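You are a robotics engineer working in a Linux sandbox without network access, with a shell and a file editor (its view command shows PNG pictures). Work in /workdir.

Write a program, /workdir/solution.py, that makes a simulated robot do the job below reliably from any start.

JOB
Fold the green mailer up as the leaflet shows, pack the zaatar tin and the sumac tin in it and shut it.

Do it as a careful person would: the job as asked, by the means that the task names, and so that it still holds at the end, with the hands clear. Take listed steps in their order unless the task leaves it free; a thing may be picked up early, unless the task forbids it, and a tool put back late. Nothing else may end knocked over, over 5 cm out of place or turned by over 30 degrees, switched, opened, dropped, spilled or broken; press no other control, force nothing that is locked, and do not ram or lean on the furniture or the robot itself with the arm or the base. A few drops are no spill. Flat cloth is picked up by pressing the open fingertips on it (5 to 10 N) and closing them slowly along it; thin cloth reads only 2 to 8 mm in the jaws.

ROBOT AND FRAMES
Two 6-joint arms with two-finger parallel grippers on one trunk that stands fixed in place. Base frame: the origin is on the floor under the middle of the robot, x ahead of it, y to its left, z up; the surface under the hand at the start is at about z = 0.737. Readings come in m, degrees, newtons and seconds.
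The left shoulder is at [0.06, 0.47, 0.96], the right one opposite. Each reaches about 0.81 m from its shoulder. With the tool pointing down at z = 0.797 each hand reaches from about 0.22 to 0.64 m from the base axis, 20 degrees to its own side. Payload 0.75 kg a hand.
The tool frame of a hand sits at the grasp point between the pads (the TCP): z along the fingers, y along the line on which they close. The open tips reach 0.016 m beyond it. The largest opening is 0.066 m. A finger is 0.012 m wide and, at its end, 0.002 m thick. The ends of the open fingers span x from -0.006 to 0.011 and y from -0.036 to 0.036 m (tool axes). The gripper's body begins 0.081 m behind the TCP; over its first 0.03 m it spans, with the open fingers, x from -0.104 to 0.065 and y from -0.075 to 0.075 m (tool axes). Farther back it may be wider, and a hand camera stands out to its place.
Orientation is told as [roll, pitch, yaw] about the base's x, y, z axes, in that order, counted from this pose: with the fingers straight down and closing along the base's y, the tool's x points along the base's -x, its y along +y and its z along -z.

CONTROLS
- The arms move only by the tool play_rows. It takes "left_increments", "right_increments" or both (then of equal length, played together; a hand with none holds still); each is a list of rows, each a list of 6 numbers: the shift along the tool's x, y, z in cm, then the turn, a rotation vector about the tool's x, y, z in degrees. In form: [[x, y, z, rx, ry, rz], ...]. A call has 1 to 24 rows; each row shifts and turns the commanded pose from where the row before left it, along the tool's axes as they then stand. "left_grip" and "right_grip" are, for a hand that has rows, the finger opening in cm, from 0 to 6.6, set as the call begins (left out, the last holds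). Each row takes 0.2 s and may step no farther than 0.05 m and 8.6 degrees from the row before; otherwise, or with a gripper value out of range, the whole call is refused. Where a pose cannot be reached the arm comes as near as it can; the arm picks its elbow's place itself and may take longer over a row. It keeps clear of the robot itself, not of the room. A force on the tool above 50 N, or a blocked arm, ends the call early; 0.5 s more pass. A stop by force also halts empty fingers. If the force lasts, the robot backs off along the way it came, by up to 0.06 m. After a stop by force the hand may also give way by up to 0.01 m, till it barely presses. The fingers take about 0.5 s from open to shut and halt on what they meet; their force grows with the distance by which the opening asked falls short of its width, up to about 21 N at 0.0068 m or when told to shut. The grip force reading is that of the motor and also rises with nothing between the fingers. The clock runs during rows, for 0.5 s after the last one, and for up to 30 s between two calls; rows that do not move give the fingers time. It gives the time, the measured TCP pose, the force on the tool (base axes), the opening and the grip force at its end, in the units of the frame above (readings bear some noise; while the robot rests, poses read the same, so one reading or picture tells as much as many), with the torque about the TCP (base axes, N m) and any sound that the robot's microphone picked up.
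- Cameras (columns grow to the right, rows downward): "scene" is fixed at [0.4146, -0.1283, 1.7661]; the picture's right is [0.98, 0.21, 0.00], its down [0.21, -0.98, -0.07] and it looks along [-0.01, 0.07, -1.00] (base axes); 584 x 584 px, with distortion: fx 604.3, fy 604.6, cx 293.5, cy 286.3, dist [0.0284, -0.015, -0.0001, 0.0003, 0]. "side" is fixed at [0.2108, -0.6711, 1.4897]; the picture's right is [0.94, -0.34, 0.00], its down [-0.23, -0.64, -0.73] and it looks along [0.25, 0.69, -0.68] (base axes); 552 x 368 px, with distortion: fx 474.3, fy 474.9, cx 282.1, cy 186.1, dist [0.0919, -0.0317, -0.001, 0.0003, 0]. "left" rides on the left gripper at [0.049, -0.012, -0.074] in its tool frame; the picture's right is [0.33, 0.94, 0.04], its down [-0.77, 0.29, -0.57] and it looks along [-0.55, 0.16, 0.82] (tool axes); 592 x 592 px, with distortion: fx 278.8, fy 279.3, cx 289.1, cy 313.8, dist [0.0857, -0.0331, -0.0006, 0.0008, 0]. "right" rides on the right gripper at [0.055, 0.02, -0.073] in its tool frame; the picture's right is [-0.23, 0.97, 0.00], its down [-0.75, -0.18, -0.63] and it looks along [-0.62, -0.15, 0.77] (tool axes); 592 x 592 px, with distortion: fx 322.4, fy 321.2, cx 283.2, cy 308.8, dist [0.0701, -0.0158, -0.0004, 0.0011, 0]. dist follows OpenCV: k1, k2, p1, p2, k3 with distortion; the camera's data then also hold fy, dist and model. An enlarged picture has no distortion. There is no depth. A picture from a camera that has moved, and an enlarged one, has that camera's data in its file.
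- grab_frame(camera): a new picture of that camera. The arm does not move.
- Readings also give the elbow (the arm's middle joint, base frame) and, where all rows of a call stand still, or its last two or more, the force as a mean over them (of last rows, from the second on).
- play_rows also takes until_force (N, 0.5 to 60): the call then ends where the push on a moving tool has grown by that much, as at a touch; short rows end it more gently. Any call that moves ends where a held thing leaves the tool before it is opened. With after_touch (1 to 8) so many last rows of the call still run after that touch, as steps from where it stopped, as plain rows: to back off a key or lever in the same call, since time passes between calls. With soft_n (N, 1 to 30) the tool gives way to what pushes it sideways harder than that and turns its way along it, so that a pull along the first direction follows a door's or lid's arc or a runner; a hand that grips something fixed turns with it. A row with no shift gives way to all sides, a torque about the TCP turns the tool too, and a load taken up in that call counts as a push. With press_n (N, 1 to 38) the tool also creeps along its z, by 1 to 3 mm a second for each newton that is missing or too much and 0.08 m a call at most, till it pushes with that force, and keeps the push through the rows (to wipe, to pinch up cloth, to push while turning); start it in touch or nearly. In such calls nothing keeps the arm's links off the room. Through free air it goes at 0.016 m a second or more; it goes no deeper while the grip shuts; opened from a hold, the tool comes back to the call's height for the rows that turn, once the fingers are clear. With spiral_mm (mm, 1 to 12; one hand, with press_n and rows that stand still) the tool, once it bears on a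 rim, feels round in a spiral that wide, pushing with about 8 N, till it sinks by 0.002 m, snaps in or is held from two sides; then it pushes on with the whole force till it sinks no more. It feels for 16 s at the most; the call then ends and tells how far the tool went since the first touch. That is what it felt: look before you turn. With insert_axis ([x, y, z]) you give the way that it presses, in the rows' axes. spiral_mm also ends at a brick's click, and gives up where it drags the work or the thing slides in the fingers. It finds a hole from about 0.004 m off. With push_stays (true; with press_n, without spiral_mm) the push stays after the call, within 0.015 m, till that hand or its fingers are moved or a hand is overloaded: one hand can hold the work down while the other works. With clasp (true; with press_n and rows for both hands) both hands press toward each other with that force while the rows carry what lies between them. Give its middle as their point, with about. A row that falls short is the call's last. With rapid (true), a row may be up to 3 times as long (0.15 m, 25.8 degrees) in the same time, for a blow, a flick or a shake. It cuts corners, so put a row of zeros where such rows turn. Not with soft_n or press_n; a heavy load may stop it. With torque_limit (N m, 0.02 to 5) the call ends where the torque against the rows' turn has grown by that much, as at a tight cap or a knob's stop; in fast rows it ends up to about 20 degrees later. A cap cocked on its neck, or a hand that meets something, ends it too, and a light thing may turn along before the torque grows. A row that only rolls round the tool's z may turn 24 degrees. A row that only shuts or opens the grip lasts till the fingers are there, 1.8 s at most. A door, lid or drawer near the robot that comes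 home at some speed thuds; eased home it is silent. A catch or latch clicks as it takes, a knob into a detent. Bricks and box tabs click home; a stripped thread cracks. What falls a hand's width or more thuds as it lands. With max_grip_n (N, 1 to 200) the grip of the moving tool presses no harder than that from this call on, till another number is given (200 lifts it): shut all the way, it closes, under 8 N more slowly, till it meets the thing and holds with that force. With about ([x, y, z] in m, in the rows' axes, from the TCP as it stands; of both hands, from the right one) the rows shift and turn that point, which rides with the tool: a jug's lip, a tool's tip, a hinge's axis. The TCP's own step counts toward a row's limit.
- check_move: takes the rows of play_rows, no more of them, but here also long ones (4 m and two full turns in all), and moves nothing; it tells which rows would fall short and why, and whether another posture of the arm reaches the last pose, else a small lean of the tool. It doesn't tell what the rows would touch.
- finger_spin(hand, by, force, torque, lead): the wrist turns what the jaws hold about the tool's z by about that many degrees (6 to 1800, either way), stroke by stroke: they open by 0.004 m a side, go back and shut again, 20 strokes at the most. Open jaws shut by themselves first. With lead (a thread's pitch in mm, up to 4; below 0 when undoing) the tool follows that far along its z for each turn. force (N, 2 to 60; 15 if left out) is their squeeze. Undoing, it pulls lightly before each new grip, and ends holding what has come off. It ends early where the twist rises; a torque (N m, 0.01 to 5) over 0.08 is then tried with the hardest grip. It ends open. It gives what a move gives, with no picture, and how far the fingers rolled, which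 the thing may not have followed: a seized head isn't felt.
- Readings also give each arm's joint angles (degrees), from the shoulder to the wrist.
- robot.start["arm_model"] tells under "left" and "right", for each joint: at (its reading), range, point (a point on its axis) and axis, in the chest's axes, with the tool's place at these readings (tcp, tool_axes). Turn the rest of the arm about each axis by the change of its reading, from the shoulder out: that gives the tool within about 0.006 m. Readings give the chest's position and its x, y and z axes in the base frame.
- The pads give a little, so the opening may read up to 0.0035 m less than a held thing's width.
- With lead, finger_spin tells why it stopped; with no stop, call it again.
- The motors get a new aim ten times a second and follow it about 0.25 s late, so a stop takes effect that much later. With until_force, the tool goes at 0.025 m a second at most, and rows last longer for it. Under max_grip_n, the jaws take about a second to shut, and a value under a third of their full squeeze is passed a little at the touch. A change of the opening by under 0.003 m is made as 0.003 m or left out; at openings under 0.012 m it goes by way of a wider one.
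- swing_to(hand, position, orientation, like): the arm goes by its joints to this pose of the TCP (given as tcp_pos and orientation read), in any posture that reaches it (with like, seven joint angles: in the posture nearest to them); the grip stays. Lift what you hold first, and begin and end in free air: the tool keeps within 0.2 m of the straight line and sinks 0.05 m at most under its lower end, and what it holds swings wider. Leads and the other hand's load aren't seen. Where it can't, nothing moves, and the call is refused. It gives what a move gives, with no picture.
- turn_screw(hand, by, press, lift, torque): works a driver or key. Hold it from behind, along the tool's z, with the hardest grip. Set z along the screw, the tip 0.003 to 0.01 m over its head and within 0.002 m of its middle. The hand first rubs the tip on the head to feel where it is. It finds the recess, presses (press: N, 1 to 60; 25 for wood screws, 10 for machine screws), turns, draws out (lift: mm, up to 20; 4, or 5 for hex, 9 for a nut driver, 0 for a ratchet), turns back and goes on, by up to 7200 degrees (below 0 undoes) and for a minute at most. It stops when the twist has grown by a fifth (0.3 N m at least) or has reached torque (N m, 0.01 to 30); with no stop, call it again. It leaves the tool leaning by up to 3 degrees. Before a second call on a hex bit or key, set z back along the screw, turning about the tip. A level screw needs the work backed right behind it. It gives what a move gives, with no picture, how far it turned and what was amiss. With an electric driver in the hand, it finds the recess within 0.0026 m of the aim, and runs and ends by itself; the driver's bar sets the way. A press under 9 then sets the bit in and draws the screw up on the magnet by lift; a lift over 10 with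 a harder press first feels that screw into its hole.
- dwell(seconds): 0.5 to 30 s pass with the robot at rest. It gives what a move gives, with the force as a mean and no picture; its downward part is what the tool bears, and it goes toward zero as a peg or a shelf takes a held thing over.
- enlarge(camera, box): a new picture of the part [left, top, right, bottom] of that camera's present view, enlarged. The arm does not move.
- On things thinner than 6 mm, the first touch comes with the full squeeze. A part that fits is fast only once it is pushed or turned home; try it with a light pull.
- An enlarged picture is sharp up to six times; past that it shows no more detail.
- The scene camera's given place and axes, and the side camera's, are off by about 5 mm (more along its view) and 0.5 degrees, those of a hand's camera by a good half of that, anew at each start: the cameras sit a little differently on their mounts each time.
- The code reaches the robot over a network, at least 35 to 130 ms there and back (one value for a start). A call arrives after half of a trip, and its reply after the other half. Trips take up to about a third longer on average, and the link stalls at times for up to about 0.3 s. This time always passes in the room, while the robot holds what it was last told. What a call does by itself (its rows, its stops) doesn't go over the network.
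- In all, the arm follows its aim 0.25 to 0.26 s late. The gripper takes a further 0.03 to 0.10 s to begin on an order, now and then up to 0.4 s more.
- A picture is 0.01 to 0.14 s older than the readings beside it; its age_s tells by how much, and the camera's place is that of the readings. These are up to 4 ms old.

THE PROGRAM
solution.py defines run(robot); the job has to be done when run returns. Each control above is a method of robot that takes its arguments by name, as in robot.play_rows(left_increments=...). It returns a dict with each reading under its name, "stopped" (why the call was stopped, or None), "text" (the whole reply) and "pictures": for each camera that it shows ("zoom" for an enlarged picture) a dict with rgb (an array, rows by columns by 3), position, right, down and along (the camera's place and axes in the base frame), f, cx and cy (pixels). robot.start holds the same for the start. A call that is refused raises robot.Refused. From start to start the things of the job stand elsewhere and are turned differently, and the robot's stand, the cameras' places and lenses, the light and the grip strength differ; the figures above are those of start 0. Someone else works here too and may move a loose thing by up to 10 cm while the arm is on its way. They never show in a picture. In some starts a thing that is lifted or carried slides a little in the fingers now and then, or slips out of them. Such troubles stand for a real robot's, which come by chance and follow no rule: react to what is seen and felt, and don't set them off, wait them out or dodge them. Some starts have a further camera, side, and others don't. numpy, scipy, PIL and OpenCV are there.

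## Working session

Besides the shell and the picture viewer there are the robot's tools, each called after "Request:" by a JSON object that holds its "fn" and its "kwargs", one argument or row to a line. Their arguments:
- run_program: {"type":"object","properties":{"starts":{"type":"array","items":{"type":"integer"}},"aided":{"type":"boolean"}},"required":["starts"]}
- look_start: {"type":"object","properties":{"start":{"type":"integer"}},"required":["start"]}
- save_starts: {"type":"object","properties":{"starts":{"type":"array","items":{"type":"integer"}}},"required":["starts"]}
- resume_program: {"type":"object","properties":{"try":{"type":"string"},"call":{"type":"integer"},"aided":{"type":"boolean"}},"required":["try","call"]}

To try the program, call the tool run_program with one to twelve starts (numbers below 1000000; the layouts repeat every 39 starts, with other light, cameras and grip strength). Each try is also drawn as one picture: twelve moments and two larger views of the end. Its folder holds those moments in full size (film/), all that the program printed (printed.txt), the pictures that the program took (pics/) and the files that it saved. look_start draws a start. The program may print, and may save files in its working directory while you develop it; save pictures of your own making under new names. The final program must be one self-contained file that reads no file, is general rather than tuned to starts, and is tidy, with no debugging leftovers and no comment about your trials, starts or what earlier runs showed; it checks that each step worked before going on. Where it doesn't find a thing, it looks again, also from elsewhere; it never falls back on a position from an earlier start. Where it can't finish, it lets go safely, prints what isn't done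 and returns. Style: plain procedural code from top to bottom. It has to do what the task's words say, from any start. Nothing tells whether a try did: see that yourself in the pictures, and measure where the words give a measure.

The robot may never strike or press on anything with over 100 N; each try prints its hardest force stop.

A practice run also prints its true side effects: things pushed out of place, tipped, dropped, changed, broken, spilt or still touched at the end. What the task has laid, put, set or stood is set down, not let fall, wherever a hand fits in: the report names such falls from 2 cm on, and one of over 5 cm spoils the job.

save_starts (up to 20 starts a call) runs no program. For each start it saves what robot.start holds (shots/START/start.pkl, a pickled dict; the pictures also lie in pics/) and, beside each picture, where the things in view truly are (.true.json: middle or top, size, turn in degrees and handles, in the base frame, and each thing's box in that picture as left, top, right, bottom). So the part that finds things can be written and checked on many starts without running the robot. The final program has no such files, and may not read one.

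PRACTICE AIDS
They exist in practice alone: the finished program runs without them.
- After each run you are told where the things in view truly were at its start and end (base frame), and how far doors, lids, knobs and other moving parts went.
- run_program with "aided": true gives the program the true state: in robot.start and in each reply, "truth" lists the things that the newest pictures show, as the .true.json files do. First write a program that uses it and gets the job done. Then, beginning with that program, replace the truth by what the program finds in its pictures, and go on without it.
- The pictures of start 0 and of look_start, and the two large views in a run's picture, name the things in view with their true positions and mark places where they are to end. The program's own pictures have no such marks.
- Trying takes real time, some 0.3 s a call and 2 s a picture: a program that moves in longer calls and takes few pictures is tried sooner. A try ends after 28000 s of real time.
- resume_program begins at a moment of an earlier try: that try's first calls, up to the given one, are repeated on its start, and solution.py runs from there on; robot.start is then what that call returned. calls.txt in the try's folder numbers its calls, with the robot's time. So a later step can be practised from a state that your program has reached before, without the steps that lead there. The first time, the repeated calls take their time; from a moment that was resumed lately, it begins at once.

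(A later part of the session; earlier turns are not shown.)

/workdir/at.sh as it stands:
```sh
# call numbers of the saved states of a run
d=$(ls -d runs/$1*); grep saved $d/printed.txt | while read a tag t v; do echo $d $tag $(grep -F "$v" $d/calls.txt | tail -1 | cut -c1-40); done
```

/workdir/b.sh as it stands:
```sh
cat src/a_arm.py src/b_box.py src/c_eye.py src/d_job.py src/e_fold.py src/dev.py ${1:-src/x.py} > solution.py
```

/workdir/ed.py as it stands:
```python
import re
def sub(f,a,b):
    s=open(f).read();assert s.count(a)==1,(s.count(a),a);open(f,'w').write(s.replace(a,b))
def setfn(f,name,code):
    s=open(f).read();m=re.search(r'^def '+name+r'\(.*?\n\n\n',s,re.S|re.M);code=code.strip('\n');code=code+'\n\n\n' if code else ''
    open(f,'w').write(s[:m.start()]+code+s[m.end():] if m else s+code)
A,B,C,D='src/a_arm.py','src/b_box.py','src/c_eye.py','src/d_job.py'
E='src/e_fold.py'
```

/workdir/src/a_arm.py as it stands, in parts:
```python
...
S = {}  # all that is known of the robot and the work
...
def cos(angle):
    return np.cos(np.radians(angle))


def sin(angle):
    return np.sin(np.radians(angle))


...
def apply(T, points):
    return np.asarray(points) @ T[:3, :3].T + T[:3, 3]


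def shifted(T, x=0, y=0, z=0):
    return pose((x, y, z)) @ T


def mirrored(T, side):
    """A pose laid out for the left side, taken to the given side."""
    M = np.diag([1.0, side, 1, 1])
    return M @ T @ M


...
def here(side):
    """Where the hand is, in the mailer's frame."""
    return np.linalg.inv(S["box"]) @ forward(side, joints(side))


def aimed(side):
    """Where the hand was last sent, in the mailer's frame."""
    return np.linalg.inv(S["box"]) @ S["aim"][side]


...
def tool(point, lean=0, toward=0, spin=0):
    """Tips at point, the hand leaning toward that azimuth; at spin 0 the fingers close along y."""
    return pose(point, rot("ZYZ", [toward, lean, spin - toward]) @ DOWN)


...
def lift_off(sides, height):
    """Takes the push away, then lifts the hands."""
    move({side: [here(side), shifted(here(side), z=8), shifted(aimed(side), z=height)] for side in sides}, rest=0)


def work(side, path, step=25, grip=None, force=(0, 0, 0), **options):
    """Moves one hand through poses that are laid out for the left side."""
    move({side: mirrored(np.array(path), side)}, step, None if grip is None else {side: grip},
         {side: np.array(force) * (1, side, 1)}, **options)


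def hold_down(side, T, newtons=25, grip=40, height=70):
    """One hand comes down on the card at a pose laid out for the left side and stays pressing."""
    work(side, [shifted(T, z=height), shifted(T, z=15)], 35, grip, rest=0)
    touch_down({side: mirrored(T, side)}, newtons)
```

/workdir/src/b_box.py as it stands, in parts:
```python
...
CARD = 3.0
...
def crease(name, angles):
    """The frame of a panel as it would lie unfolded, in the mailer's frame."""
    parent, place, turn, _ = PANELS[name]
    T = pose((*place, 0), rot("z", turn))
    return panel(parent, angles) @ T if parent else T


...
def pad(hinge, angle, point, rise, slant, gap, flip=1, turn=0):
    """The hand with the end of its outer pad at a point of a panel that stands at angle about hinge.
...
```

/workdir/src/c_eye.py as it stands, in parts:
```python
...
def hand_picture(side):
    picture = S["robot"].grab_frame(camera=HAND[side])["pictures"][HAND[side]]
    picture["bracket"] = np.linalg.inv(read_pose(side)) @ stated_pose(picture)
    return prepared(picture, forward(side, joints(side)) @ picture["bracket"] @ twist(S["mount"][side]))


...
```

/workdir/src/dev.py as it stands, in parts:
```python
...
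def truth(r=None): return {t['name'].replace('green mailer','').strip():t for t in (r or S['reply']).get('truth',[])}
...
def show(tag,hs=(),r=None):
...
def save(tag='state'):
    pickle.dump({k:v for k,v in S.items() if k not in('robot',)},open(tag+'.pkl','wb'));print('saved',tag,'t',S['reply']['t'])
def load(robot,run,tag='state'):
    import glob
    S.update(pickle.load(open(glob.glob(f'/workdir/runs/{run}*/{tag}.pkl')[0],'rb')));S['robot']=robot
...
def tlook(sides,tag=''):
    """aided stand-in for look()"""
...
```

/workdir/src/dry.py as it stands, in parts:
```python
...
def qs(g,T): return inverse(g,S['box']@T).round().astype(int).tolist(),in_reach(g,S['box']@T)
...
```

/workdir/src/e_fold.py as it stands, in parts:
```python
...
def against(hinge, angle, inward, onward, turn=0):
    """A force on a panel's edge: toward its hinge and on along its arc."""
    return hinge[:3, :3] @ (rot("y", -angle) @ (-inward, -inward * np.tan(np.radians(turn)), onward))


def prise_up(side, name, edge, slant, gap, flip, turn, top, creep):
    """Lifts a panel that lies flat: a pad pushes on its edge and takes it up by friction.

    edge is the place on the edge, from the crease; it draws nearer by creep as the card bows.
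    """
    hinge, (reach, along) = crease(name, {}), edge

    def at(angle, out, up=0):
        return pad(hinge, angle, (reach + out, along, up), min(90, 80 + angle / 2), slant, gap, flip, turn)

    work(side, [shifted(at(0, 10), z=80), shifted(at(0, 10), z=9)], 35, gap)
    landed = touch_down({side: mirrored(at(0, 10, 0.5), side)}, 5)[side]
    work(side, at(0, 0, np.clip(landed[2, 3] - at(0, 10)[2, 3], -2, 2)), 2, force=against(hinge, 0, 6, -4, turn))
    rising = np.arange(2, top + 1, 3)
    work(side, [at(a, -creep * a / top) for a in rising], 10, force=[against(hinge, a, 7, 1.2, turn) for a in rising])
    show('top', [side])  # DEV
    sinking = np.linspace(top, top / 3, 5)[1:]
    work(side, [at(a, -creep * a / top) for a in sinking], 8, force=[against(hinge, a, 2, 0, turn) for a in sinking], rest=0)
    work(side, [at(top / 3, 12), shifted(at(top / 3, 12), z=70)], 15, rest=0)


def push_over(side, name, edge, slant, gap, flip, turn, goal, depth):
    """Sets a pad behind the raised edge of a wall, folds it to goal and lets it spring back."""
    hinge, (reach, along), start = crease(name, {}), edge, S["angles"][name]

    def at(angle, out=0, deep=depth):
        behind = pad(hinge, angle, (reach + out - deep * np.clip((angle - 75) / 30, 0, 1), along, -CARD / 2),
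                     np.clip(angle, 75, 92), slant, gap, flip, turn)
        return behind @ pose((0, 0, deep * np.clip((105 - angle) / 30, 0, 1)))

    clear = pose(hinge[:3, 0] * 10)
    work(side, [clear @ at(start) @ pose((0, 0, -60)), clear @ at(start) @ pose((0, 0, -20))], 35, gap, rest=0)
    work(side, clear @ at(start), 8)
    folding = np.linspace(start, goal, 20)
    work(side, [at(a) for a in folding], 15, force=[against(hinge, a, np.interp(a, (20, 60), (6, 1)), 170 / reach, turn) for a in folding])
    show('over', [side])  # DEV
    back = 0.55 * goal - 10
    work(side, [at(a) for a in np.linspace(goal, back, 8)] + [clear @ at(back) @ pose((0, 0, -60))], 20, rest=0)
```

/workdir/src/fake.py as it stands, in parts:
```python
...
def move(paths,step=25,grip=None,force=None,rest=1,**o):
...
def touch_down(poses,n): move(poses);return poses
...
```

Request:
{"fn": "resume_program", "kwargs": {
  "try": "026_start27",
  "call": 147,
  "aided": true
}}

```text
start 27: the program ran to its end; ended at 183 s after 32 calls; force stops 0; side effects: parcel is still touched; picture: runs/028_start27/film.png
truly, at the start (base frame, m): green mailer middle [0.327, -0.068, 0.741], turned -85.0 degrees; zaatar tin middle [0.282, 0.284, 0.764], turned -113.0 degrees; green mailer inside top [0.331, -0.067, 0.742], turned -85.0 degrees; sumac tin middle [0.355, 0.295, 0.764], turned 153.0 degrees; green mailer front wall middle [0.241, -0.075, 0.741], turned to 0.0 degrees (shut 90.0, open 0.0); narrow beech board middle [0.328, 0.286, 0.744], turned 80.0 degrees; green mailer left outer wall middle [0.317, 0.053, 0.741], turned to -0.0 degrees (shut 90.0, open 0.0); green mailer left front ear middle [0.233, 0.041, 0.741], turned to -0.0 degrees (shut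 90.0, open 0.0); green mailer back wall middle [0.414, -0.061, 0.741], turned to -0.0 degrees (shut 90.0, open 0.0); green mailer left wall top middle [0.315, 0.084, 0.741], turned to 0.0 degrees (shut 90.0, open 0.0); green mailer right front ear middle [0.252, -0.19, 0.741], turned to -0.0 degrees (shut 90.0, open 0.0); green mailer right outer wall middle [0.337, -0.188, 0.741], turned to -0.0 degrees (shut 90.0, open 0.0); green mailer left back ear middle [0.403, 0.055, 0.741], turned to 0.0 degrees (shut 90.0, open 0.0); green mailer left inner wall middle [0.312, 0.114, 0.741], turned to 0.0 degrees (shut 90.0, open 0.0); green mailer right wall top middle [0.34, -0.219, 0.741], turned to 0.0 degrees (shut 90.0, open 0.0); green mailer right back ear middle [0.422, -0.176, 0.741], turned to 0.0 degrees (shut 90.0, open 0.0)
truly, at the end (base frame, m): green mailer middle [0.388, 0.004, 0.741], turned -91.0 degrees; zaatar tin middle [0.282, 0.285, 0.764], turned -112.0 degrees; green mailer inside top [0.392, 0.004, 0.742], turned -91.0 degrees; sumac tin middle [0.355, 0.297, 0.764], turned 154.0 degrees; green mailer front wall middle [0.301, 0.005, 0.741], turned to 0.1 degrees (shut 90.0, open 0.0); green mailer back wall middle [0.47, 0.003, 0.755], turned to 32.2 degrees (shut 90.0, open 0.0); green mailer left outer wall middle [0.389, 0.125, 0.741], turned to 0.0 degrees (shut 90.0, open 0.0); green mailer left back ear middle [0.47, 0.119, 0.755], turned to 0.0 degrees (shut 90.0, open 0.0); green mailer right front ear middle [0.301, -0.111, 0.741], turned to 0.0 degrees (shut 90.0, open 0.0); green mailer right outer wall middle [0.386, -0.117, 0.741], turned to 0.0 degrees (shut 90.0, open 0.0); green mailer left wall top middle [0.39, 0.156, 0.741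], turned to -0.1 degrees (shut 90.0, open 0.0); green mailer right wall top middle [0.386, -0.148, 0.741], turned to -0.1 degrees (shut 90.0, open 0.0); green mailer left front ear middle [0.304, 0.121, 0.741], turned to 0.0 degrees (shut 90.0, open 0.0); green mailer left inner wall middle [0.39, 0.186, 0.741], turned to 0.1 degrees (shut 90.0, open 0.0); green mailer left lid wing middle [0.545, 0.104, 0.801], turned to 0.0 degrees (shut 90.0, open 0.0); green mailer lid middle [0.542, 0.002, 0.8], turned to -0.3 degrees (shut 90.0, open 0.0)
truly, parts that move: green mailer front wall turns from 90 (shut) to 0 (open) degrees: 0 at the start, 0 to 8.7 on the way, 0.1 at the end; green mailer left outer wall turns from 90 (shut) to 0 (open) degrees: -0 at the start, -0 to -0 on the way, 0 at the end; green mailer left front ear turns from 90 (shut) to 0 (open) degrees: -0 at the start, -0 to -0 on the way, 0 at the end; green mailer back wall turns from 90 (shut) to 0 (open) degrees: -0 at the start, -0 to 82.4 on the way, 32.2 at the end; green mailer left wall top turns from 90 (shut) to 0 (open) degrees: 0 at the start, -0.2 to 0 on the way, -0.1 at the end; green mailer right front ear turns from 90 (shut) to 0 (open) degrees: -0 at the start, -0 to -0 on the way, 0 at the end; green mailer right outer wall turns from 90 (shut) to 0 (open) degrees: -0 at the start, -0 to -0 on the way, 0 at the end; green mailer left back ear turns from 90 (shut) to 0 (open) degrees: 0 at the start, 0 to 0 on the way, 0 at the end
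LOOK held ([0, 1, 0], 0)
('down', np.float64(0.8)) [-0.  -0.3  0.1] [ 4.  8. -1.] 0.0
(4, -2) [-8.1 -0.1 -0. ] [-12. -11.  11.] 0.0
(6, -1) [-0.1 -0.1  0.4] [-8. -5.  4.] -0.0
2 [-0.2  0.3  0.4] [-12.  -8.   2.] 0.9
6 [-0.1  0.1 -0.1] [-8. -1. -7.] 4.4
11 [-0.5  0.2 -0.8] [-10.  -7.   2.] 8.7
17 [ 29.5 -13.2  -1.2] [-3. -6.  1.] 0.1
end box[-1,4,1,1,0] back=32 lid=-0
```

```bash
cd /workdir && cat > src/x.py <<'E'
def run(robot):
    load(robot,'026','a');side=g=-1
    hold_down(-g,tool((28,50,4),30,100,-80),32);tlook([g],'held');save('h')
    hinge=crease('front',{});reach,along=55,-32
    def e():
        d=(here(g)-aimed(g))[:3,3];return f"{truth().get('front wall',{}).get('now')}({d[0]:.1f},{d[2]:.1f})"
    for al,sl,N,mode in ((80,-16,8,'creep'),(80,-16,14,'creep'),(80,-16,8,'less'),(88,-4,8,'less'),(80,-30,8,'less'),(80,-16,14,'up')):
        at=lambda angle,out,up=0:pad(hinge, angle, (reach + out, along, up), min(90, al + angle / 2), sl, 56, -1, 0)
        try:
            work(side, [shifted(aimed(g) if 0 else at(0, 8), z=40), shifted(at(0, 8), z=9)], 35, 56)
            landed = touch_down({side: mirrored(at(0, 8, -1.2+6*sin(-sl)), side)}, 4)[side];dz=landed[2, 3] - at(0, 10)[2, 3];hand_picture(g)
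            o=[al,sl,N,mode,round(dz,1)]
            for f,d in ((6,-1),(7,0),(8,1),(9,2)):
                work(side, at(0, 0, dz), 3, force=against(hinge, 0, f, d))
                if (here(g)-aimed(g))[0,3]>-2: break
            work(side, at(0, 0, dz), 3, force=against(hinge, 0, N, -2));o+=[f,e()]
            As=(3,6,9);work(side, [at(a, 0,dz) for a in As], 10, force=[against(hinge, a, N, 1.2) for a in As]);o+=[e(),'|']
            if mode=='creep':
                for t in (1,2,4): S['reply']=robot.dwell(seconds=t);o+=[e()]
            if mode=='less':
                for n in (6,4.5,3,1.5):
                    work(side,at(9,0,dz),force=against(hinge,9,n,1.2),rest=0);o+=[n,e()]
            if mode=='up':
                for As in ((12,15,18,21),(24,28,32,36),(40,45,50),(55,60)):
                    work(side, [at(a, 0,dz) for a in As], 10, force=[against(hinge, a, N, 2) for a in As],rest=0);o+=[As[-1],e()]
                    if (here(g)-aimed(g))[0,3]>12: break
            print(*o)
            work(side,at(9,5,dz),5)
        except Failed as x: print(al,sl,str(x)[:150])
    show('end')
E
sh b.sh
```

```text
(no output)
```

Request:
{"fn": "resume_program", "kwargs": {
  "try": "026_start27",
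  "call": 147,
  "aided": true
}}

```text
start 27: the program ran to its end; ended at 250 s after 119 calls; force stops 0; side effects: parcel is still touched; picture: runs/029_start27/film.png
truly, at the start (base frame, m): green mailer middle [0.327, -0.068, 0.741], turned -85.0 degrees; zaatar tin middle [0.282, 0.284, 0.764], turned -113.0 degrees; green mailer inside top [0.331, -0.067, 0.742], turned -85.0 degrees; sumac tin middle [0.355, 0.295, 0.764], turned 153.0 degrees; green mailer front wall middle [0.241, -0.075, 0.741], turned to 0.0 degrees (shut 90.0, open 0.0); narrow beech board middle [0.328, 0.286, 0.744], turned 80.0 degrees; green mailer left outer wall middle [0.317, 0.053, 0.741], turned to -0.0 degrees (shut 90.0, open 0.0); green mailer left front ear middle [0.233, 0.041, 0.741], turned to -0.0 degrees (shut 90.0, open 0.0); green mailer back wall middle [0.414, -0.061, 0.741], turned to -0.0 degrees (shut 90.0, open 0.0); green mailer left wall top middle [0.315, 0.084, 0.741], turned to 0.0 degrees (shut 90.0, open 0.0); green mailer right front ear middle [0.252, -0.19, 0.741], turned to -0.0 degrees (shut 90.0, open 0.0); green mailer right outer wall middle [0.337, -0.188, 0.741], turned to -0.0 degrees (shut 90.0, open 0.0); green mailer left back ear middle [0.403, 0.055, 0.741], turned to 0.0 degrees (shut 90.0, open 0.0); green mailer left inner wall middle [0.312, 0.114, 0.741], turned to 0.0 degrees (shut 90.0, open 0.0); green mailer right wall top middle [0.34, -0.219, 0.741], turned to 0.0 degrees (shut 90.0, open 0.0); green mailer right back ear middle [0.422, -0.176, 0.741], turned to 0.0 degrees (shut 90.0, open 0.0)
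truly, at the end (base frame, m): green mailer middle [0.395, 0.006, 0.741], turned -87.0 degrees; zaatar tin middle [0.282, 0.287, 0.764], turned -111.0 degrees; green mailer inside top [0.399, 0.007, 0.742], turned -87.0 degrees; sumac tin middle [0.354, 0.3, 0.764], turned 155.0 degrees; green mailer front wall middle [0.309, 0.001, 0.741], turned to 0.2 degrees (shut 90.0, open 0.0); green mailer back wall middle [0.477, 0.011, 0.755], turned to 32.2 degrees (shut 90.0, open 0.0); green mailer left outer wall middle [0.388, 0.127, 0.741], turned to 0.1 degrees (shut 90.0, open 0.0); green mailer left back ear middle [0.469, 0.127, 0.755], turned to 0.0 degrees (shut 90.0, open 0.0); green mailer right front ear middle [0.317, -0.114, 0.741], turned to 0.0 degrees (shut 90.0, open 0.0); green mailer left wall top middle [0.386, 0.158, 0.741], turned to -0.1 degrees (shut 90.0, open 0.0); green mailer left front ear middle [0.303, 0.117, 0.741], turned to 0.0 degrees (shut 90.0, open 0.0); green mailer left inner wall middle [0.384, 0.188, 0.741], turned to 0.1 degrees (shut 90.0, open 0.0); green mailer left lid wing middle [0.544, 0.118, 0.801], turned to 0.0 degrees (shut 90.0, open 0.0); green mailer lid middle [0.549, 0.016, 0.8], turned to -0.3 degrees (shut 90.0, open 0.0); green mailer right outer wall middle [0.402, -0.114, 0.741], turned to 0.1 degrees (shut 90.0, open 0.0); green mailer right wall top middle [0.404, -0.145, 0.741], turned to -0.1 degrees (shut 90.0, open 0.0)
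truly, parts that move: green mailer front wall turns from 90 (shut) to 0 (open) degrees: 0 at the start, 0 to 8.8 on the way, 0.2 at the end; green mailer left outer wall turns from 90 (shut) to 0 (open) degrees: -0 at the start, -0 to 0.1 on the way, 0.1 at the end; green mailer left front ear turns from 90 (shut) to 0 (open) degrees: -0 at the start, -0 to -0 on the way, 0 at the end; green mailer back wall turns from 90 (shut) to 0 (open) degrees: -0 at the start, -0 to 32.2 on the way, 32.2 at the end; green mailer left wall top turns from 90 (shut) to 0 (open) degrees: 0 at the start, -0.1 to 0 on the way, -0.1 at the end; green mailer right front ear turns from 90 (shut) to 0 (open) degrees: -0 at the start, -0 to -0 on the way, 0 at the end; green mailer right outer wall turns from 90 (shut) to 0 (open) degrees: -0 at the start, -0 to 0.1 on the way, 0.1 at the end; green mailer left back ear turns from 90 (shut) to 0 (open) degrees: 0 at the start, 0 to 0 on the way, 0 at the end
LOOK held ([-1, 1, 0], 0)
saved h t 168.0
80 -16 8 creep 1.0 6 -0.0(0.8,0.3) 7.3(0.3,-1.0) | 7.3(0.4,-1.0) 7.3(0.4,-1.0) 7.4(0.6,-1.0)
80 -16 14 creep 0.7 6 0.4(1.8,1.1) 7.1(8.5,-0.7) | 7.1(8.7,-0.7) 7.1(8.9,-0.6) 7.1(9.2,-0.3)
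80 -16 8 less 0.9 6 0.6(8.7,0.7) 8.8(9.0,0.2) | 6 7.8(8.8,-0.6) 4.5 0.5(11.7,-0.2) 3 0.5(9.6,0.4) 1.5 0.5(6.1,2.1)
88 -4 8 less -0.1 6 -0.0(9.1,0.2) 7.2(8.9,-1.1) | 6 7.4(8.7,-1.1) 4.5 0.3(15.7,-0.5) 3 0.3(12.1,0.7) 1.5 0.3(6.7,1.3)
80 -30 the right arm does not reach
80 -16 14 up 0.9 6 0.2(10.0,0.9) 8.2(9.7,0.4) | 21 0.2(47.2,0.4)
end box[7,6,1,5,0] back=32 lid=-0
```

```bash
cd /workdir && sh at.sh 029; cat > src/x.py <<'E'
def run(robot):
    load(robot,'029','h');side=g=-1
    hinge=crease('front',{});reach,along=55,-32
    def e():
        d=(here(g)-aimed(g))[:3,3];p=apply(here(g),(0,28,0));q=apply(here(g),(0,-28,0));p=p if p[0]<q[0] else q
        a=truth().get('front wall',{}).get('now');return f"{a}({d[0]:.1f},{d[1]:.1f},n{(p[2]-55*sin(a))/cos(a):.1f})"
    for al,k,sl,N in ((80,.5,-16,8),(80,0,-16,8),(86,1,-4,8)):
        at=lambda angle,out,up=0:pad(hinge, angle, (reach + out, along, up), al + angle*k, sl, 56, -1, 0)
        try:
            work(side, [shifted(at(0, 8), z=40), shifted(at(0, 8), z=9)], 35, 56)
            landed = touch_down({side: mirrored(at(0, 8, -1.2+6*sin(-sl)), side)}, 4)[side];dz=landed[2, 3] - at(0, 10)[2, 3];hand_picture(g)
            o=[al,k,sl,N,round(dz,1)]
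            for f,d in ((6,-1),(7,0),(8,1),(9,2)):
                work(side, at(0, 0, dz), 3, force=against(hinge, 0, f, d))
                if (here(g)-aimed(g))[0,3]>-2: break
            o+=[f,e()]
            for As in ((3,6),(8,9),(11,),(12,),(13,),(14,),(15,),(16,),(18,),(20,),(24,),(28,),(32,),(36,),(40,)):
                work(side, [at(a, 0,dz) for a in As], 10, force=[against(hinge, a, N, 2) for a in As],rest=0);o+=[e()]
                if (here(g)-aimed(g))[0,3]>12: break
                if As[-1]==9 and k==.5: robot.enlarge(camera='right',box=[0,150,592,592]);p=hand_picture(-g)
            else: print(*o);break
            print(*o)
            work(side,at(12,5,dz),5)
        except Failed as x: print(*o,str(x)[:150])
    show('end')
E
sh b.sh
```

```text
runs/029_start27 h 155 168.0 s play_rows
```

Request:
{"fn": "resume_program", "kwargs": {
  "try": "029_start27",
  "call": 155,
  "aided": true
}}

```text
start 27: the program ran to its end; ended at 222 s after 99 calls; force stops 0; side effects: parcel is still touched; picture: runs/030_start27/film.png
truly, at the start (base frame, m): green mailer middle [0.327, -0.068, 0.741], turned -85.0 degrees; zaatar tin middle [0.282, 0.284, 0.764], turned -113.0 degrees; green mailer inside top [0.331, -0.067, 0.742], turned -85.0 degrees; sumac tin middle [0.355, 0.295, 0.764], turned 153.0 degrees; green mailer front wall middle [0.241, -0.075, 0.741], turned to 0.0 degrees (shut 90.0, open 0.0); narrow beech board middle [0.328, 0.286, 0.744], turned 80.0 degrees; green mailer left outer wall middle [0.317, 0.053, 0.741], turned to -0.0 degrees (shut 90.0, open 0.0); green mailer left front ear middle [0.233, 0.041, 0.741], turned to -0.0 degrees (shut 90.0, open 0.0); green mailer back wall middle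 [0.414, -0.061, 0.741], turned to -0.0 degrees (shut 90.0, open 0.0); green mailer left wall top middle [0.315, 0.084, 0.741], turned to 0.0 degrees (shut 90.0, open 0.0); green mailer right front ear middle [0.252, -0.19, 0.741], turned to -0.0 degrees (shut 90.0, open 0.0); green mailer right outer wall middle [0.337, -0.188, 0.741], turned to -0.0 degrees (shut 90.0, open 0.0); green mailer left back ear middle [0.403, 0.055, 0.741], turned to 0.0 degrees (shut 90.0, open 0.0); green mailer left inner wall middle [0.312, 0.114, 0.741], turned to 0.0 degrees (shut 90.0, open 0.0); green mailer right wall top middle [0.34, -0.219, 0.741], turned to 0.0 degrees (shut 90.0, open 0.0); green mailer right back ear middle [0.422, -0.176, 0.741], turned to 0.0 degrees (shut 90.0, open 0.0)
truly, at the end (base frame, m): green mailer middle [0.389, 0.005, 0.741], turned -90.0 degrees; zaatar tin middle [0.282, 0.286, 0.764], turned -112.0 degrees; green mailer inside top [0.393, 0.005, 0.742], turned -90.0 degrees; sumac tin middle [0.355, 0.298, 0.764], turned 155.0 degrees; green mailer front wall middle [0.303, 0.005, 0.743], turned to 4.6 degrees (shut 90.0, open 0.0); green mailer back wall middle [0.471, 0.005, 0.755], turned to 32.2 degrees (shut 90.0, open 0.0); green mailer left outer wall middle [0.389, 0.126, 0.741], turned to 0.2 degrees (shut 90.0, open 0.0); green mailer left back ear middle [0.47, 0.121, 0.755], turned to 0.0 degrees (shut 90.0, open 0.0); green mailer right front ear middle [0.304, -0.111, 0.743], turned to 0.0 degrees (shut 90.0, open 0.0); green mailer left wall top middle [0.389, 0.157, 0.741], turned to -0.1 degrees (shut 90.0, open 0.0); green mailer right outer wall middle [0.389, -0.116, 0.741], turned to 0.1 degrees (shut 90.0, open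 0.0); green mailer left front ear middle [0.304, 0.121, 0.743], turned to 0.0 degrees (shut 90.0, open 0.0); green mailer left inner wall middle [0.389, 0.187, 0.741], turned to 0.1 degrees (shut 90.0, open 0.0); green mailer left lid wing middle [0.544, 0.107, 0.801], turned to 0.0 degrees (shut 90.0, open 0.0); green mailer lid middle [0.543, 0.005, 0.8], turned to -0.3 degrees (shut 90.0, open 0.0); green mailer right wall top middle [0.389, -0.147, 0.741], turned to -0.1 degrees (shut 90.0, open 0.0)
truly, parts that move: green mailer front wall turns from 90 (shut) to 0 (open) degrees: 0 at the start, 0 to 21.1 on the way, 4.6 at the end; green mailer left outer wall turns from 90 (shut) to 0 (open) degrees: -0 at the start, -0 to 0.2 on the way, 0.2 at the end; green mailer left front ear turns from 90 (shut) to 0 (open) degrees: -0 at the start, -0 to -0 on the way, 0 at the end; green mailer back wall turns from 90 (shut) to 0 (open) degrees: -0 at the start, -0 to 32.2 on the way, 32.2 at the end; green mailer left wall top turns from 90 (shut) to 0 (open) degrees: 0 at the start, -0.1 to 0 on the way, -0.1 at the end; green mailer right front ear turns from 90 (shut) to 0 (open) degrees: -0 at the start, -0 to -0 on the way, 0 at the end; green mailer right outer wall turns from 90 (shut) to 0 (open) degrees: -0 at the start, -0 to 0.1 on the way, 0.1 at the end; green mailer left back ear turns from 90 (shut) to 0 (open) degrees: 0 at the start, 0 to 0 on the way, 0 at the end
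80 0.5 -16 8 0.7 6 -0.0(1.0,-1.4,n1.3) 4.5(0.8,-1.0,n1.1) 7.7(0.7,-1.0,n0.9) 10.4(0.8,-1.1,n0.8) 9.8(0.3,-1.0,n1.0) 10.3(0.3,-0.9,n1.2) 11.7(0.6,-1.1,n1.8) 0.1(26.6,-10.6,n15.8)
80 0 -16 8 1.2 6 0.0(0.9,-2.5,n1.0) 2.4(1.2,-2.3,n1.1) 5.6(0.7,-2.2,n0.9) 6.7(0.2,-2.1,n1.1) 6.7(0.0,-2.1,n1.1) 7.5(0.2,-2.3,n1.0) 9.7(0.2,-2.2,n1.3) 10.1(0.2,-2.7,n1.4) 10.1(0.1,-2.8,n1.4) 11.3(-0.3,-2.9,n1.6) 0.1(22.6,-8.1,n20.7)
86 1 -4 8 -1.0 6 0.0(1.8,-2.1,n-0.8) 4.6(1.8,-1.9,n-1.0) 7.1(1.8,-2.1,n-0.9) 8.2(1.9,-2.0,n-1.1) 9.1(1.9,-2.2,n-1.2) 9.9(1.9,-2.1,n-1.1) 11.1(1.9,-2.4,n-1.1) 11.8(1.8,-2.5,n-1.1) 12.9(2.0,-2.4,n-1.2) 15.0(1.7,-2.5,n-1.2) 16.9(1.7,-2.3,n-1.2) 21.0(1.6,-2.5,n-1.1) 4.6(18.8,-9.3,n17.6)
end box[1,5,1,2,0] front=5 back=32 lid=-0
```

```bash
cd /workdir && cat > src/x.py <<'E'
def run(robot):
    load(robot,'029','h');side=g=-1
    hinge=crease('front',{});reach,along=54,-32
    def ang(): return truth().get('front wall',{}).get('now')
    for al,k,sl in ((80,0,-2),(85,.7,-16),(85,.7,-8),(85,.7,-2),(85,.3,-5)):
        at=lambda angle,out,up=0:pad(hinge, angle, (reach + out, along, up), al + angle*k, sl, 60, -1, 0)
        try:
            work(side, [shifted(at(0, 8), z=30), shifted(at(0, 8), z=9)], 35, 60)
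            landed = touch_down({side: mirrored(at(0, 8, -1.2+6*sin(-sl)), side)}, 4)[side];dz=landed[2, 3] - at(0, 10)[2, 3];hand_picture(g)
            o=[al,k,sl,round(dz,1)]
            for f,d in ((6,-1),(7,0),(8,1),(9,2)):
                work(side, at(0, 0, dz), 3, force=against(hinge, 0, f, d))
                if (here(g)-aimed(g))[0,3]>-3: break
            x=(here(g)-aimed(g))[0,3];reach-=x;o+=[f,round(x,1)]
            As=(3,6,9,12,14,17)
            work(side, [at(a, 0,dz) for a in As], 10, force=[against(hinge, a, 8, 2) for a in As],rest=0);o+=[ang()]
            for n in (6,5,4,3,2):
                if ang()<6: break
                work(side,at(17,0,dz),force=against(hinge,17,n,2),rest=0);o+=[f'{n}:{ang()}']
            print(*o)
            work(side,at(17,5,dz),5)
        except Failed as x: print(*o,str(x)[:150])
    show('end')
E
sh b.sh
```

```text
(no output)
```

Request:
{"fn": "resume_program", "kwargs": {
  "try": "029_start27",
  "call": 155,
  "aided": true
}}

```text
start 27: the program ran to its end; ended at 238 s after 115 calls; force stops 0; side effects: parcel is still touched; picture: runs/031_start27/film.png
truly, at the start (base frame, m): green mailer middle [0.327, -0.068, 0.741], turned -85.0 degrees; zaatar tin middle [0.282, 0.284, 0.764], turned -113.0 degrees; green mailer inside top [0.331, -0.067, 0.742], turned -85.0 degrees; sumac tin middle [0.355, 0.295, 0.764], turned 153.0 degrees; green mailer front wall middle [0.241, -0.075, 0.741], turned to 0.0 degrees (shut 90.0, open 0.0); narrow beech board middle [0.328, 0.286, 0.744], turned 80.0 degrees; green mailer left outer wall middle [0.317, 0.053, 0.741], turned to -0.0 degrees (shut 90.0, open 0.0); green mailer left front ear middle [0.233, 0.041, 0.741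], turned to -0.0 degrees (shut 90.0, open 0.0); green mailer back wall middle [0.414, -0.061, 0.741], turned to -0.0 degrees (shut 90.0, open 0.0); green mailer left wall top middle [0.315, 0.084, 0.741], turned to 0.0 degrees (shut 90.0, open 0.0); green mailer right front ear middle [0.252, -0.19, 0.741], turned to -0.0 degrees (shut 90.0, open 0.0); green mailer right outer wall middle [0.337, -0.188, 0.741], turned to -0.0 degrees (shut 90.0, open 0.0); green mailer left back ear middle [0.403, 0.055, 0.741], turned to 0.0 degrees (shut 90.0, open 0.0); green mailer left inner wall middle [0.312, 0.114, 0.741], turned to 0.0 degrees (shut 90.0, open 0.0); green mailer right wall top middle [0.34, -0.219, 0.741], turned to 0.0 degrees (shut 90.0, open 0.0); green mailer right back ear middle [0.422, -0.176, 0.741], turned to 0.0 degrees (shut 90.0, open 0.0)
truly, at the end (base frame, m): green mailer middle [0.389, 0.005, 0.741], turned -90.0 degrees; zaatar tin middle [0.282, 0.286, 0.764], turned -112.0 degrees; green mailer inside top [0.393, 0.005, 0.742], turned -90.0 degrees; sumac tin middle [0.355, 0.298, 0.764], turned 155.0 degrees; green mailer front wall middle [0.303, 0.005, 0.741], turned to 0.0 degrees (shut 90.0, open 0.0); green mailer back wall middle [0.471, 0.005, 0.755], turned to 32.2 degrees (shut 90.0, open 0.0); green mailer left outer wall middle [0.389, 0.126, 0.741], turned to 0.1 degrees (shut 90.0, open 0.0); green mailer left back ear middle [0.47, 0.121, 0.755], turned to 0.0 degrees (shut 90.0, open 0.0); green mailer right front ear middle [0.304, -0.111, 0.741], turned to 0.0 degrees (shut 90.0, open 0.0); green mailer left wall top middle [0.389, 0.157, 0.741], turned to -0.0 degrees (shut 90.0, open 0.0); green mailer right outer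 wall middle [0.389, -0.116, 0.741], turned to 0.0 degrees (shut 90.0, open 0.0); green mailer left front ear middle [0.304, 0.121, 0.741], turned to 0.0 degrees (shut 90.0, open 0.0); green mailer left inner wall middle [0.389, 0.188, 0.741], turned to 0.1 degrees (shut 90.0, open 0.0); green mailer left lid wing middle [0.544, 0.108, 0.801], turned to 0.0 degrees (shut 90.0, open 0.0); green mailer lid middle [0.543, 0.006, 0.8], turned to -0.3 degrees (shut 90.0, open 0.0); green mailer right wall top middle [0.389, -0.146, 0.741], turned to -0.1 degrees (shut 90.0, open 0.0)
truly, parts that move: green mailer front wall turns from 90 (shut) to 0 (open) degrees: 0 at the start, 0 to 13.4 on the way, 0 at the end; green mailer left outer wall turns from 90 (shut) to 0 (open) degrees: -0 at the start, -0 to 0.1 on the way, 0.1 at the end; green mailer left front ear turns from 90 (shut) to 0 (open) degrees: -0 at the start, -0 to -0 on the way, 0 at the end; green mailer back wall turns from 90 (shut) to 0 (open) degrees: -0 at the start, -0 to 32.2 on the way, 32.2 at the end; green mailer left wall top turns from 90 (shut) to 0 (open) degrees: 0 at the start, -0.1 to 0 on the way, -0 at the end; green mailer right front ear turns from 90 (shut) to 0 (open) degrees: -0 at the start, -0 to -0 on the way, 0 at the end; green mailer right outer wall turns from 90 (shut) to 0 (open) degrees: -0 at the start, -0 to 0.1 on the way, 0 at the end; green mailer left back ear turns from 90 (shut) to 0 (open) degrees: 0 at the start, 0 to 0 on the way, 0 at the end
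80 0 -2 -0.8 6 -0.4 10.0 6:10.4 5:12.0 4:11.8 3:11.8 2:0.1
85 0.7 -16 0.8 6 1.2 13.1 6:13.1 5:0.1
85 0.7 -8 -0.5 6 0.1 13.1 6:13.2 5:13.4 4:13.4 3:0.1
85 0.7 -2 -1.1 6 0.3 12.4 6:13.4 5:13.2 4:11.6 3:0.0
85 0.3 -5 -0.8 6 0.5 10.4 6:10.2 5:10.3 4:9.9 3:9.8 2:9.8
end box[1,5,1,2,0] back=32 lid=-0
```

```bash
cd /workdir
python - <<'E'
from ed import *
setfn(E,'prise_up','''
def prise_up(side, name, edge, slant, gap, flip, turn, rises, top, creep):
    """Lifts a panel that lies flat: a pad pushes on its edge and takes it up by friction.

    edge is the place on the edge, from the crease; it draws nearer by creep as the card bows.
    """
    hinge, (reach, along) = crease(name, {}), edge

    def at(angle, out):
        return pad(hinge, angle, (reach + out - creep * angle / top, along, level),
                   min(rises[1], rises[0] + angle / 2), slant, gap, flip, turn)

    level = 6 * abs(sin(slant)) - CARD / 2
    work(side, [shifted(at(0, 9), z=80), shifted(at(0, 9), z=9)], 35, gap)
    level += np.clip(touch_down({side: mirrored(at(0, 9), side)}, 4)[side][2, 3] - at(0, 9)[2, 3], -3, 3)
    for inward, down in ((6, 1), (7, 0), (8, -1), (9, -2)):
        work(side, at(0, 0), 3, force=against(hinge, 0, inward, -down, turn))
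        short = (mirrored(here(side), side) - at(0, 0))[:3, 3] @ hinge[:3, 0]
        if short < 3.5:
            break
    show(('in', inward, round(short), round(level)))  # DEV
    reach += np.clip(short, -3, 3)
    rising = np.arange(3, top + 1, 3)
    work(side, [at(a, 0) for a in rising], 10, force=[against(hinge, a, 7, min(a, 12) * 15 / reach, turn) for a in rising])
    show('top', [side])  # DEV
    sinking = np.linspace(top, top / 3, 5)[1:]
    work(side, [at(a, 0) for a in sinking], 8, force=[against(hinge, a, 2, 0, turn) for a in sinking], rest=0)
    work(side, [at(top / 3, 12), shifted(at(top / 3, 12), z=70)], 15, rest=0)
'''.replace('level','height'))
E
cat > tmp/t2.py <<'E'
exec(open('src/fake.py').read())
S['box']=level((390,0,742,0));A=S['angles'];A['back']=38
VIEW=tool((-40,150,140),10,128,-52)
for hd,fl in((tool((28,55,4),30,100,-80),-1),(tool((28,55,4),24,90,90),-1),(tool((28,55,4),24,90,90),1)):
  print('--');A['front']=0
  hold_down(-1,hd,30);print(qs(-1,aimed(-1)))
  prise_up(1,'front',(55,-40),-4,60,fl,0,(84,104),48,0)
  work(1,VIEW)
  A['front']=22;S['skip']=('front',)
  push_over(1,'front',(55,-62),-12,56,fl,0,150,10);work(1,VIEW);S['skip']=()
E
python tmp/t2.py
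```

```text
--
([42, 42, 92, 41, 27, -72], np.True_)
2 prise_up R:hand=(20,rail,1) L:plat=(28,rail,1)
3 touch_down L:plat=(27,rail,0) R:hand=(20,rail,0)
4 prise_up R:hand=(11,rail,0)
5 prise_up R:hand=(-2,rail,5)
6 prise_up R:hand=(-2,rail,3)
7 prise_up R:hand=(7,rail,0)
9 push_over L:plat=(15,rail,1)
10 push_over L:plat=(15,rail,0)
11 push_over L:plat=(25,rail,0) R:hand=(-9,d405,16)
12 push_over R:hand=(-9,d405,2)
--
([42, 44, 85, 30, 38, 111], np.True_)
16 prise_up R:hand=(25,rail,1) L:plat=(28,rail,1)
17 touch_down L:plat=(27,rail,0) R:hand=(24,rail,0)
18 prise_up R:hand=(16,rail,0)
19 prise_up R:hand=(4,rail,5)
20 prise_up R:hand=(4,rail,2)
21 prise_up R:hand=(13,rail,0)
23 push_over L:plat=(15,rail,1)
24 push_over L:plat=(15,rail,0)
25 push_over L:plat=(25,rail,0) R:hand=(12,cam,19)
26 push_over R:hand=(12,cam,0)
--
([42, 44, 85, 30, 38, 111], np.True_)
30 prise_up L:plat=(28,rail,1)
31 touch_down L:plat=(27,rail,0)
33 prise_up R:hand=(4,cam,15)
34 prise_up R:hand=(8,cam,0)
37 push_over L:plat=(15,rail,1)
38 push_over L:plat=(15,rail,0)
39 push_over L:plat=(25,rail,0)
```

```bash
cd /workdir && python - <<'E'
from ed import *
sub(E,'flip, turn, goal, depth):','flip, turn, rises, goal, depth):');sub(E,'np.clip(angle, 75, 92)','np.clip(angle, *rises)')
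E
cat > tmp/t2.py <<'E'
exec(open('src/fake.py').read())
S['box']=level((390,0,742,0));A=S['angles'];A['back']=38
VIEW=tool((-40,150,140),10,128,-52)
hold_down(-1,tool((28,56,4),33,100,-80),30);print(qs(-1,aimed(-1)))
prise_up(1,'front',(55,-60),-4,60,-1,0,(84,102),48,0)
work(1,VIEW)
A['front']=22;S['skip']=('front',)
push_over(1,'front',(55,-66),-10,56,-1,0,(78,80),150,10);work(1,VIEW);S['skip']=()
E
python tmp/t2.py
cat > src/x.py <<'E'
VIEW=tool((-40,150,140),10,128,-52)
def look(g,tag=''):
    work(g,VIEW,40,66,rest=2);tlook([g],tag)
def run(robot):
    load(robot,'026','a');g=-1
    hold_down(-g,tool((28,56,4),33,100,-80),32);look(g,'held')
    prise_up(g,'front',(55,-60),-4,60,-1,0,(84,102),48,0);look(g,'prised')
    if S['angles']['front']<8: return
    push_over(g,'front',(55,-66),-10,56,-1,0,(78,80),150,min(10,S['angles']['front']-2));look(g,'pushed');save('c')
    lift_off([-g],60);hold_down(-g,tool((0,180,4),28,90,-90),height=60)
    push_over(g,'back',(158,98),25,40,1,10,(80,92),150,20);look(g,'pushed');save('d')
E
sh b.sh
```

```text
([42, 42, 94, 51, 26, -82], np.True_)
2 prise_up L:plat=(28,rail,1)
3 touch_down L:plat=(27,rail,0)
4 prise_up R:hand=(24,rail,0)
5 prise_up R:hand=(6,d405,15)
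6 prise_up R:hand=(12,d405,0)
7 prise_up R:hand=(26,rail,0)
9 push_over L:plat=(20,rail,1)
10 push_over L:plat=(20,rail,0)
11 push_over R:hand=(-9,d405,18)
12 push_over R:hand=(-7,d405,0)
```

Request:
{"fn": "resume_program", "kwargs": {
  "try": "026_start27",
  "call": 147,
  "aided": true
}}

```text
start 27: the program ran to its end; ended at 188 s after 32 calls; force stops 0; side effects: parcel is still touched; picture: runs/032_start27/film.png
truly, at the start (base frame, m): green mailer middle [0.327, -0.068, 0.741], turned -85.0 degrees; zaatar tin middle [0.282, 0.284, 0.764], turned -113.0 degrees; green mailer inside top [0.331, -0.067, 0.742], turned -85.0 degrees; sumac tin middle [0.355, 0.295, 0.764], turned 153.0 degrees; green mailer front wall middle [0.241, -0.075, 0.741], turned to 0.0 degrees (shut 90.0, open 0.0); narrow beech board middle [0.328, 0.286, 0.744], turned 80.0 degrees; green mailer left outer wall middle [0.317, 0.053, 0.741], turned to -0.0 degrees (shut 90.0, open 0.0); green mailer left front ear middle [0.233, 0.041, 0.741], turned to -0.0 degrees (shut 90.0, open 0.0); green mailer back wall middle [0.414, -0.061, 0.741], turned to -0.0 degrees (shut 90.0, open 0.0); green mailer left wall top middle [0.315, 0.084, 0.741], turned to 0.0 degrees (shut 90.0, open 0.0); green mailer right front ear middle [0.252, -0.19, 0.741], turned to -0.0 degrees (shut 90.0, open 0.0); green mailer right outer wall middle [0.337, -0.188, 0.741], turned to -0.0 degrees (shut 90.0, open 0.0); green mailer left back ear middle [0.403, 0.055, 0.741], turned to 0.0 degrees (shut 90.0, open 0.0); green mailer left inner wall middle [0.312, 0.114, 0.741], turned to 0.0 degrees (shut 90.0, open 0.0); green mailer right wall top middle [0.34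, -0.219, 0.741], turned to 0.0 degrees (shut 90.0, open 0.0); green mailer right back ear middle [0.422, -0.176, 0.741], turned to 0.0 degrees (shut 90.0, open 0.0)
truly, at the end (base frame, m): green mailer middle [0.388, 0.004, 0.741], turned -90.0 degrees; zaatar tin middle [0.282, 0.285, 0.764], turned -112.0 degrees; green mailer inside top [0.392, 0.004, 0.742], turned -90.0 degrees; sumac tin middle [0.355, 0.297, 0.764], turned 154.0 degrees; green mailer left outer wall middle [0.389, 0.125, 0.741], turned to 0.1 degrees (shut 90.0, open 0.0); green mailer left back ear middle [0.47, 0.12, 0.755], turned to 0.0 degrees (shut 90.0, open 0.0); green mailer back wall middle [0.471, 0.004, 0.755], turned to 32.2 degrees (shut 90.0, open 0.0); green mailer left wall top middle [0.389, 0.156, 0.741], turned to -0.1 degrees (shut 90.0, open 0.0); green mailer left inner wall middle [0.389, 0.186, 0.741], turned to 0.1 degrees (shut 90.0, open 0.0); green mailer left front ear middle [0.303, 0.12, 0.741], turned to 0.0 degrees (shut 90.0, open 0.0); green mailer front wall middle [0.302, 0.004, 0.741], turned to 1.0 degrees (shut 90.0, open 0.0); green mailer left lid wing middle [0.544, 0.106, 0.801], turned to 0.0 degrees (shut 90.0, open 0.0); green mailer lid middle [0.543, 0.004, 0.8], turned to -0.3 degrees (shut 90.0, open 0.0); green mailer right wall top middle [0.388, -0.148, 0.741], turned to -0.1 degrees (shut 90.0, open 0.0); green mailer right front ear middle [0.303, -0.111, 0.741], turned to 0.0 degrees (shut 90.0, open 0.0); green mailer right inner wall middle [0.388, -0.178, 0.741], turned to 0.1 degrees (shut 90.0, open 0.0)
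truly, parts that move: green mailer front wall turns from 90 (shut) to 0 (open) degrees: 0 at the start, 0 to 1 on the way, 1 at the end; green mailer left outer wall turns from 90 (shut) to 0 (open) degrees: -0 at the start, -0 to 0.1 on the way, 0.1 at the end; green mailer left front ear turns from 90 (shut) to 0 (open) degrees: -0 at the start, -0 to -0 on the way, 0 at the end; green mailer back wall turns from 90 (shut) to 0 (open) degrees: -0 at the start, -0 to 32.2 on the way, 32.2 at the end; green mailer left wall top turns from 90 (shut) to 0 (open) degrees: 0 at the start, -0.1 to 0 on the way, -0.1 at the end; green mailer right front ear turns from 90 (shut) to 0 (open) degrees: -0 at the start, -0 to -0 on the way, 0 at the end; green mailer right outer wall turns from 90 (shut) to 0 (open) degrees: -0 at the start, -0 to 0.1 on the way, 0.1 at the end; green mailer left back ear turns from 90 (shut) to 0 (open) degrees: 0 at the start, 0 to 0 on the way, 0 at the end
LOOK held ([-1, 1, 0], 0)
('in', 6, -1, 0) box[0,4,1,1,0] back=32 lid=-0
top Re[27,-13,1]F[-1,-2,-4] box[0,4,1,2,0] front=1
LOOK prised ([1, 0, 1], 0)
```

```bash
cd /workdir && python - <<'E'
from ed import *
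sub(E,'rises[0] + angle / 2','rises[0] + angle')
sub(E,'rises, top, creep):','rises, top, creep, push):')
sub(E,'''    rising = np.arange(3, top + 1, 3)
    work(side, [at(a, 0) for a in rising], 10, force=[against(hinge, a, 7, min(a, 12) * 15 / reach, turn) for a in rising])
    show('top', [side])  # DEV
''','''    for rising in np.array_split(np.arange(3, top + 1, 3),S.get('split',1)):  # DEV
        work(side, [at(a, 0) for a in rising], 10, force=[against(hinge, a, push, min(a, 15) * 15 / reach, turn) for a in rising], rest=0)
        show(rising[-1], [side])  # DEV
''')
E
cat > tmp/t2.py <<'E'
exec(open('src/fake.py').read())
S['box']=level((390,0,742,0));A=S['angles'];A['back']=38
VIEW=tool((-40,150,140),10,128,-52)
hold_down(-1,tool((28,56,4),27,90,90),30);print(qs(-1,aimed(-1)))
prise_up(1,'front',(55,-50),-4,52,-1,0,(84,106),36,0,9)
work(1,VIEW)
A['front']=10;S['skip']=('front',)
push_over(1,'front',(55,-66),-8,52,-1,0,(79,80),150,7);work(1,VIEW);S['skip']=()
E
python tmp/t2.py
cat > src/x.py <<'E'
VIEW=tool((-40,150,140),10,128,-52)
def look(g,tag=''):
    work(g,VIEW,40,66,rest=2);tlook([g],tag)
def run(robot):
    load(robot,'026','a');g=-1;S['split']=6
    hold_down(-g,tool((28,56,4),27,90,90),32);move({-g:aimed(-g)},force={-g:(-4,0,-34)});look(g,'held');save('h')
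    prise_up(g,'front',(55,-50),-4,52,-1,0,(84,106),36,0,9);look(g,'prised')
    if S['angles']['front']<4: return
    push_over(g,'front',(55,-66),-8,52,-1,0,(79,80),150,min(10,S['angles']['front']-1));look(g,'pushed');save('c')
    lift_off([-g],60);hold_down(-g,tool((0,180,4),28,90,-90),height=80)
    push_over(g,'back',(158,98),25,40,1,10,(80,92),150,20);look(g,'pushed');save('d')
E
sh b.sh
```

```text
1 touch_down R:back=(7,tf+,0)
([41, 44, 87, 36, 36, 104], np.True_)
2 prise_up R:back=(7,tf+,0) L:plat=(24,rail,1)
3 touch_down L:plat=(23,rail,0) R:back=(7,tf+,0)
4 prise_up R:back=(7,tf+,0) R:hand=(27,rail,0)
5 prise_up R:back=(7,tf+,0) R:hand=(10,cam,10)
6 prise_up R:back=(7,tf+,0) R:hand=(11,cam,0)
7 prise_up R:back=(7,tf+,0) R:hand=(20,rail,0)
8  R:back=(7,tf+,0)
9 push_over R:back=(7,tf+,0) L:plat=(15,rail,1)
10 push_over L:plat=(15,rail,0) R:back=(7,tf+,0)
11 push_over L:plat=(25,rail,0) R:back=(7,tf+,0) R:hand=(15,cam,19)
12 push_over R:back=(7,tf+,0) R:hand=(15,cam,0)
13  R:back=(7,tf+,0)
```

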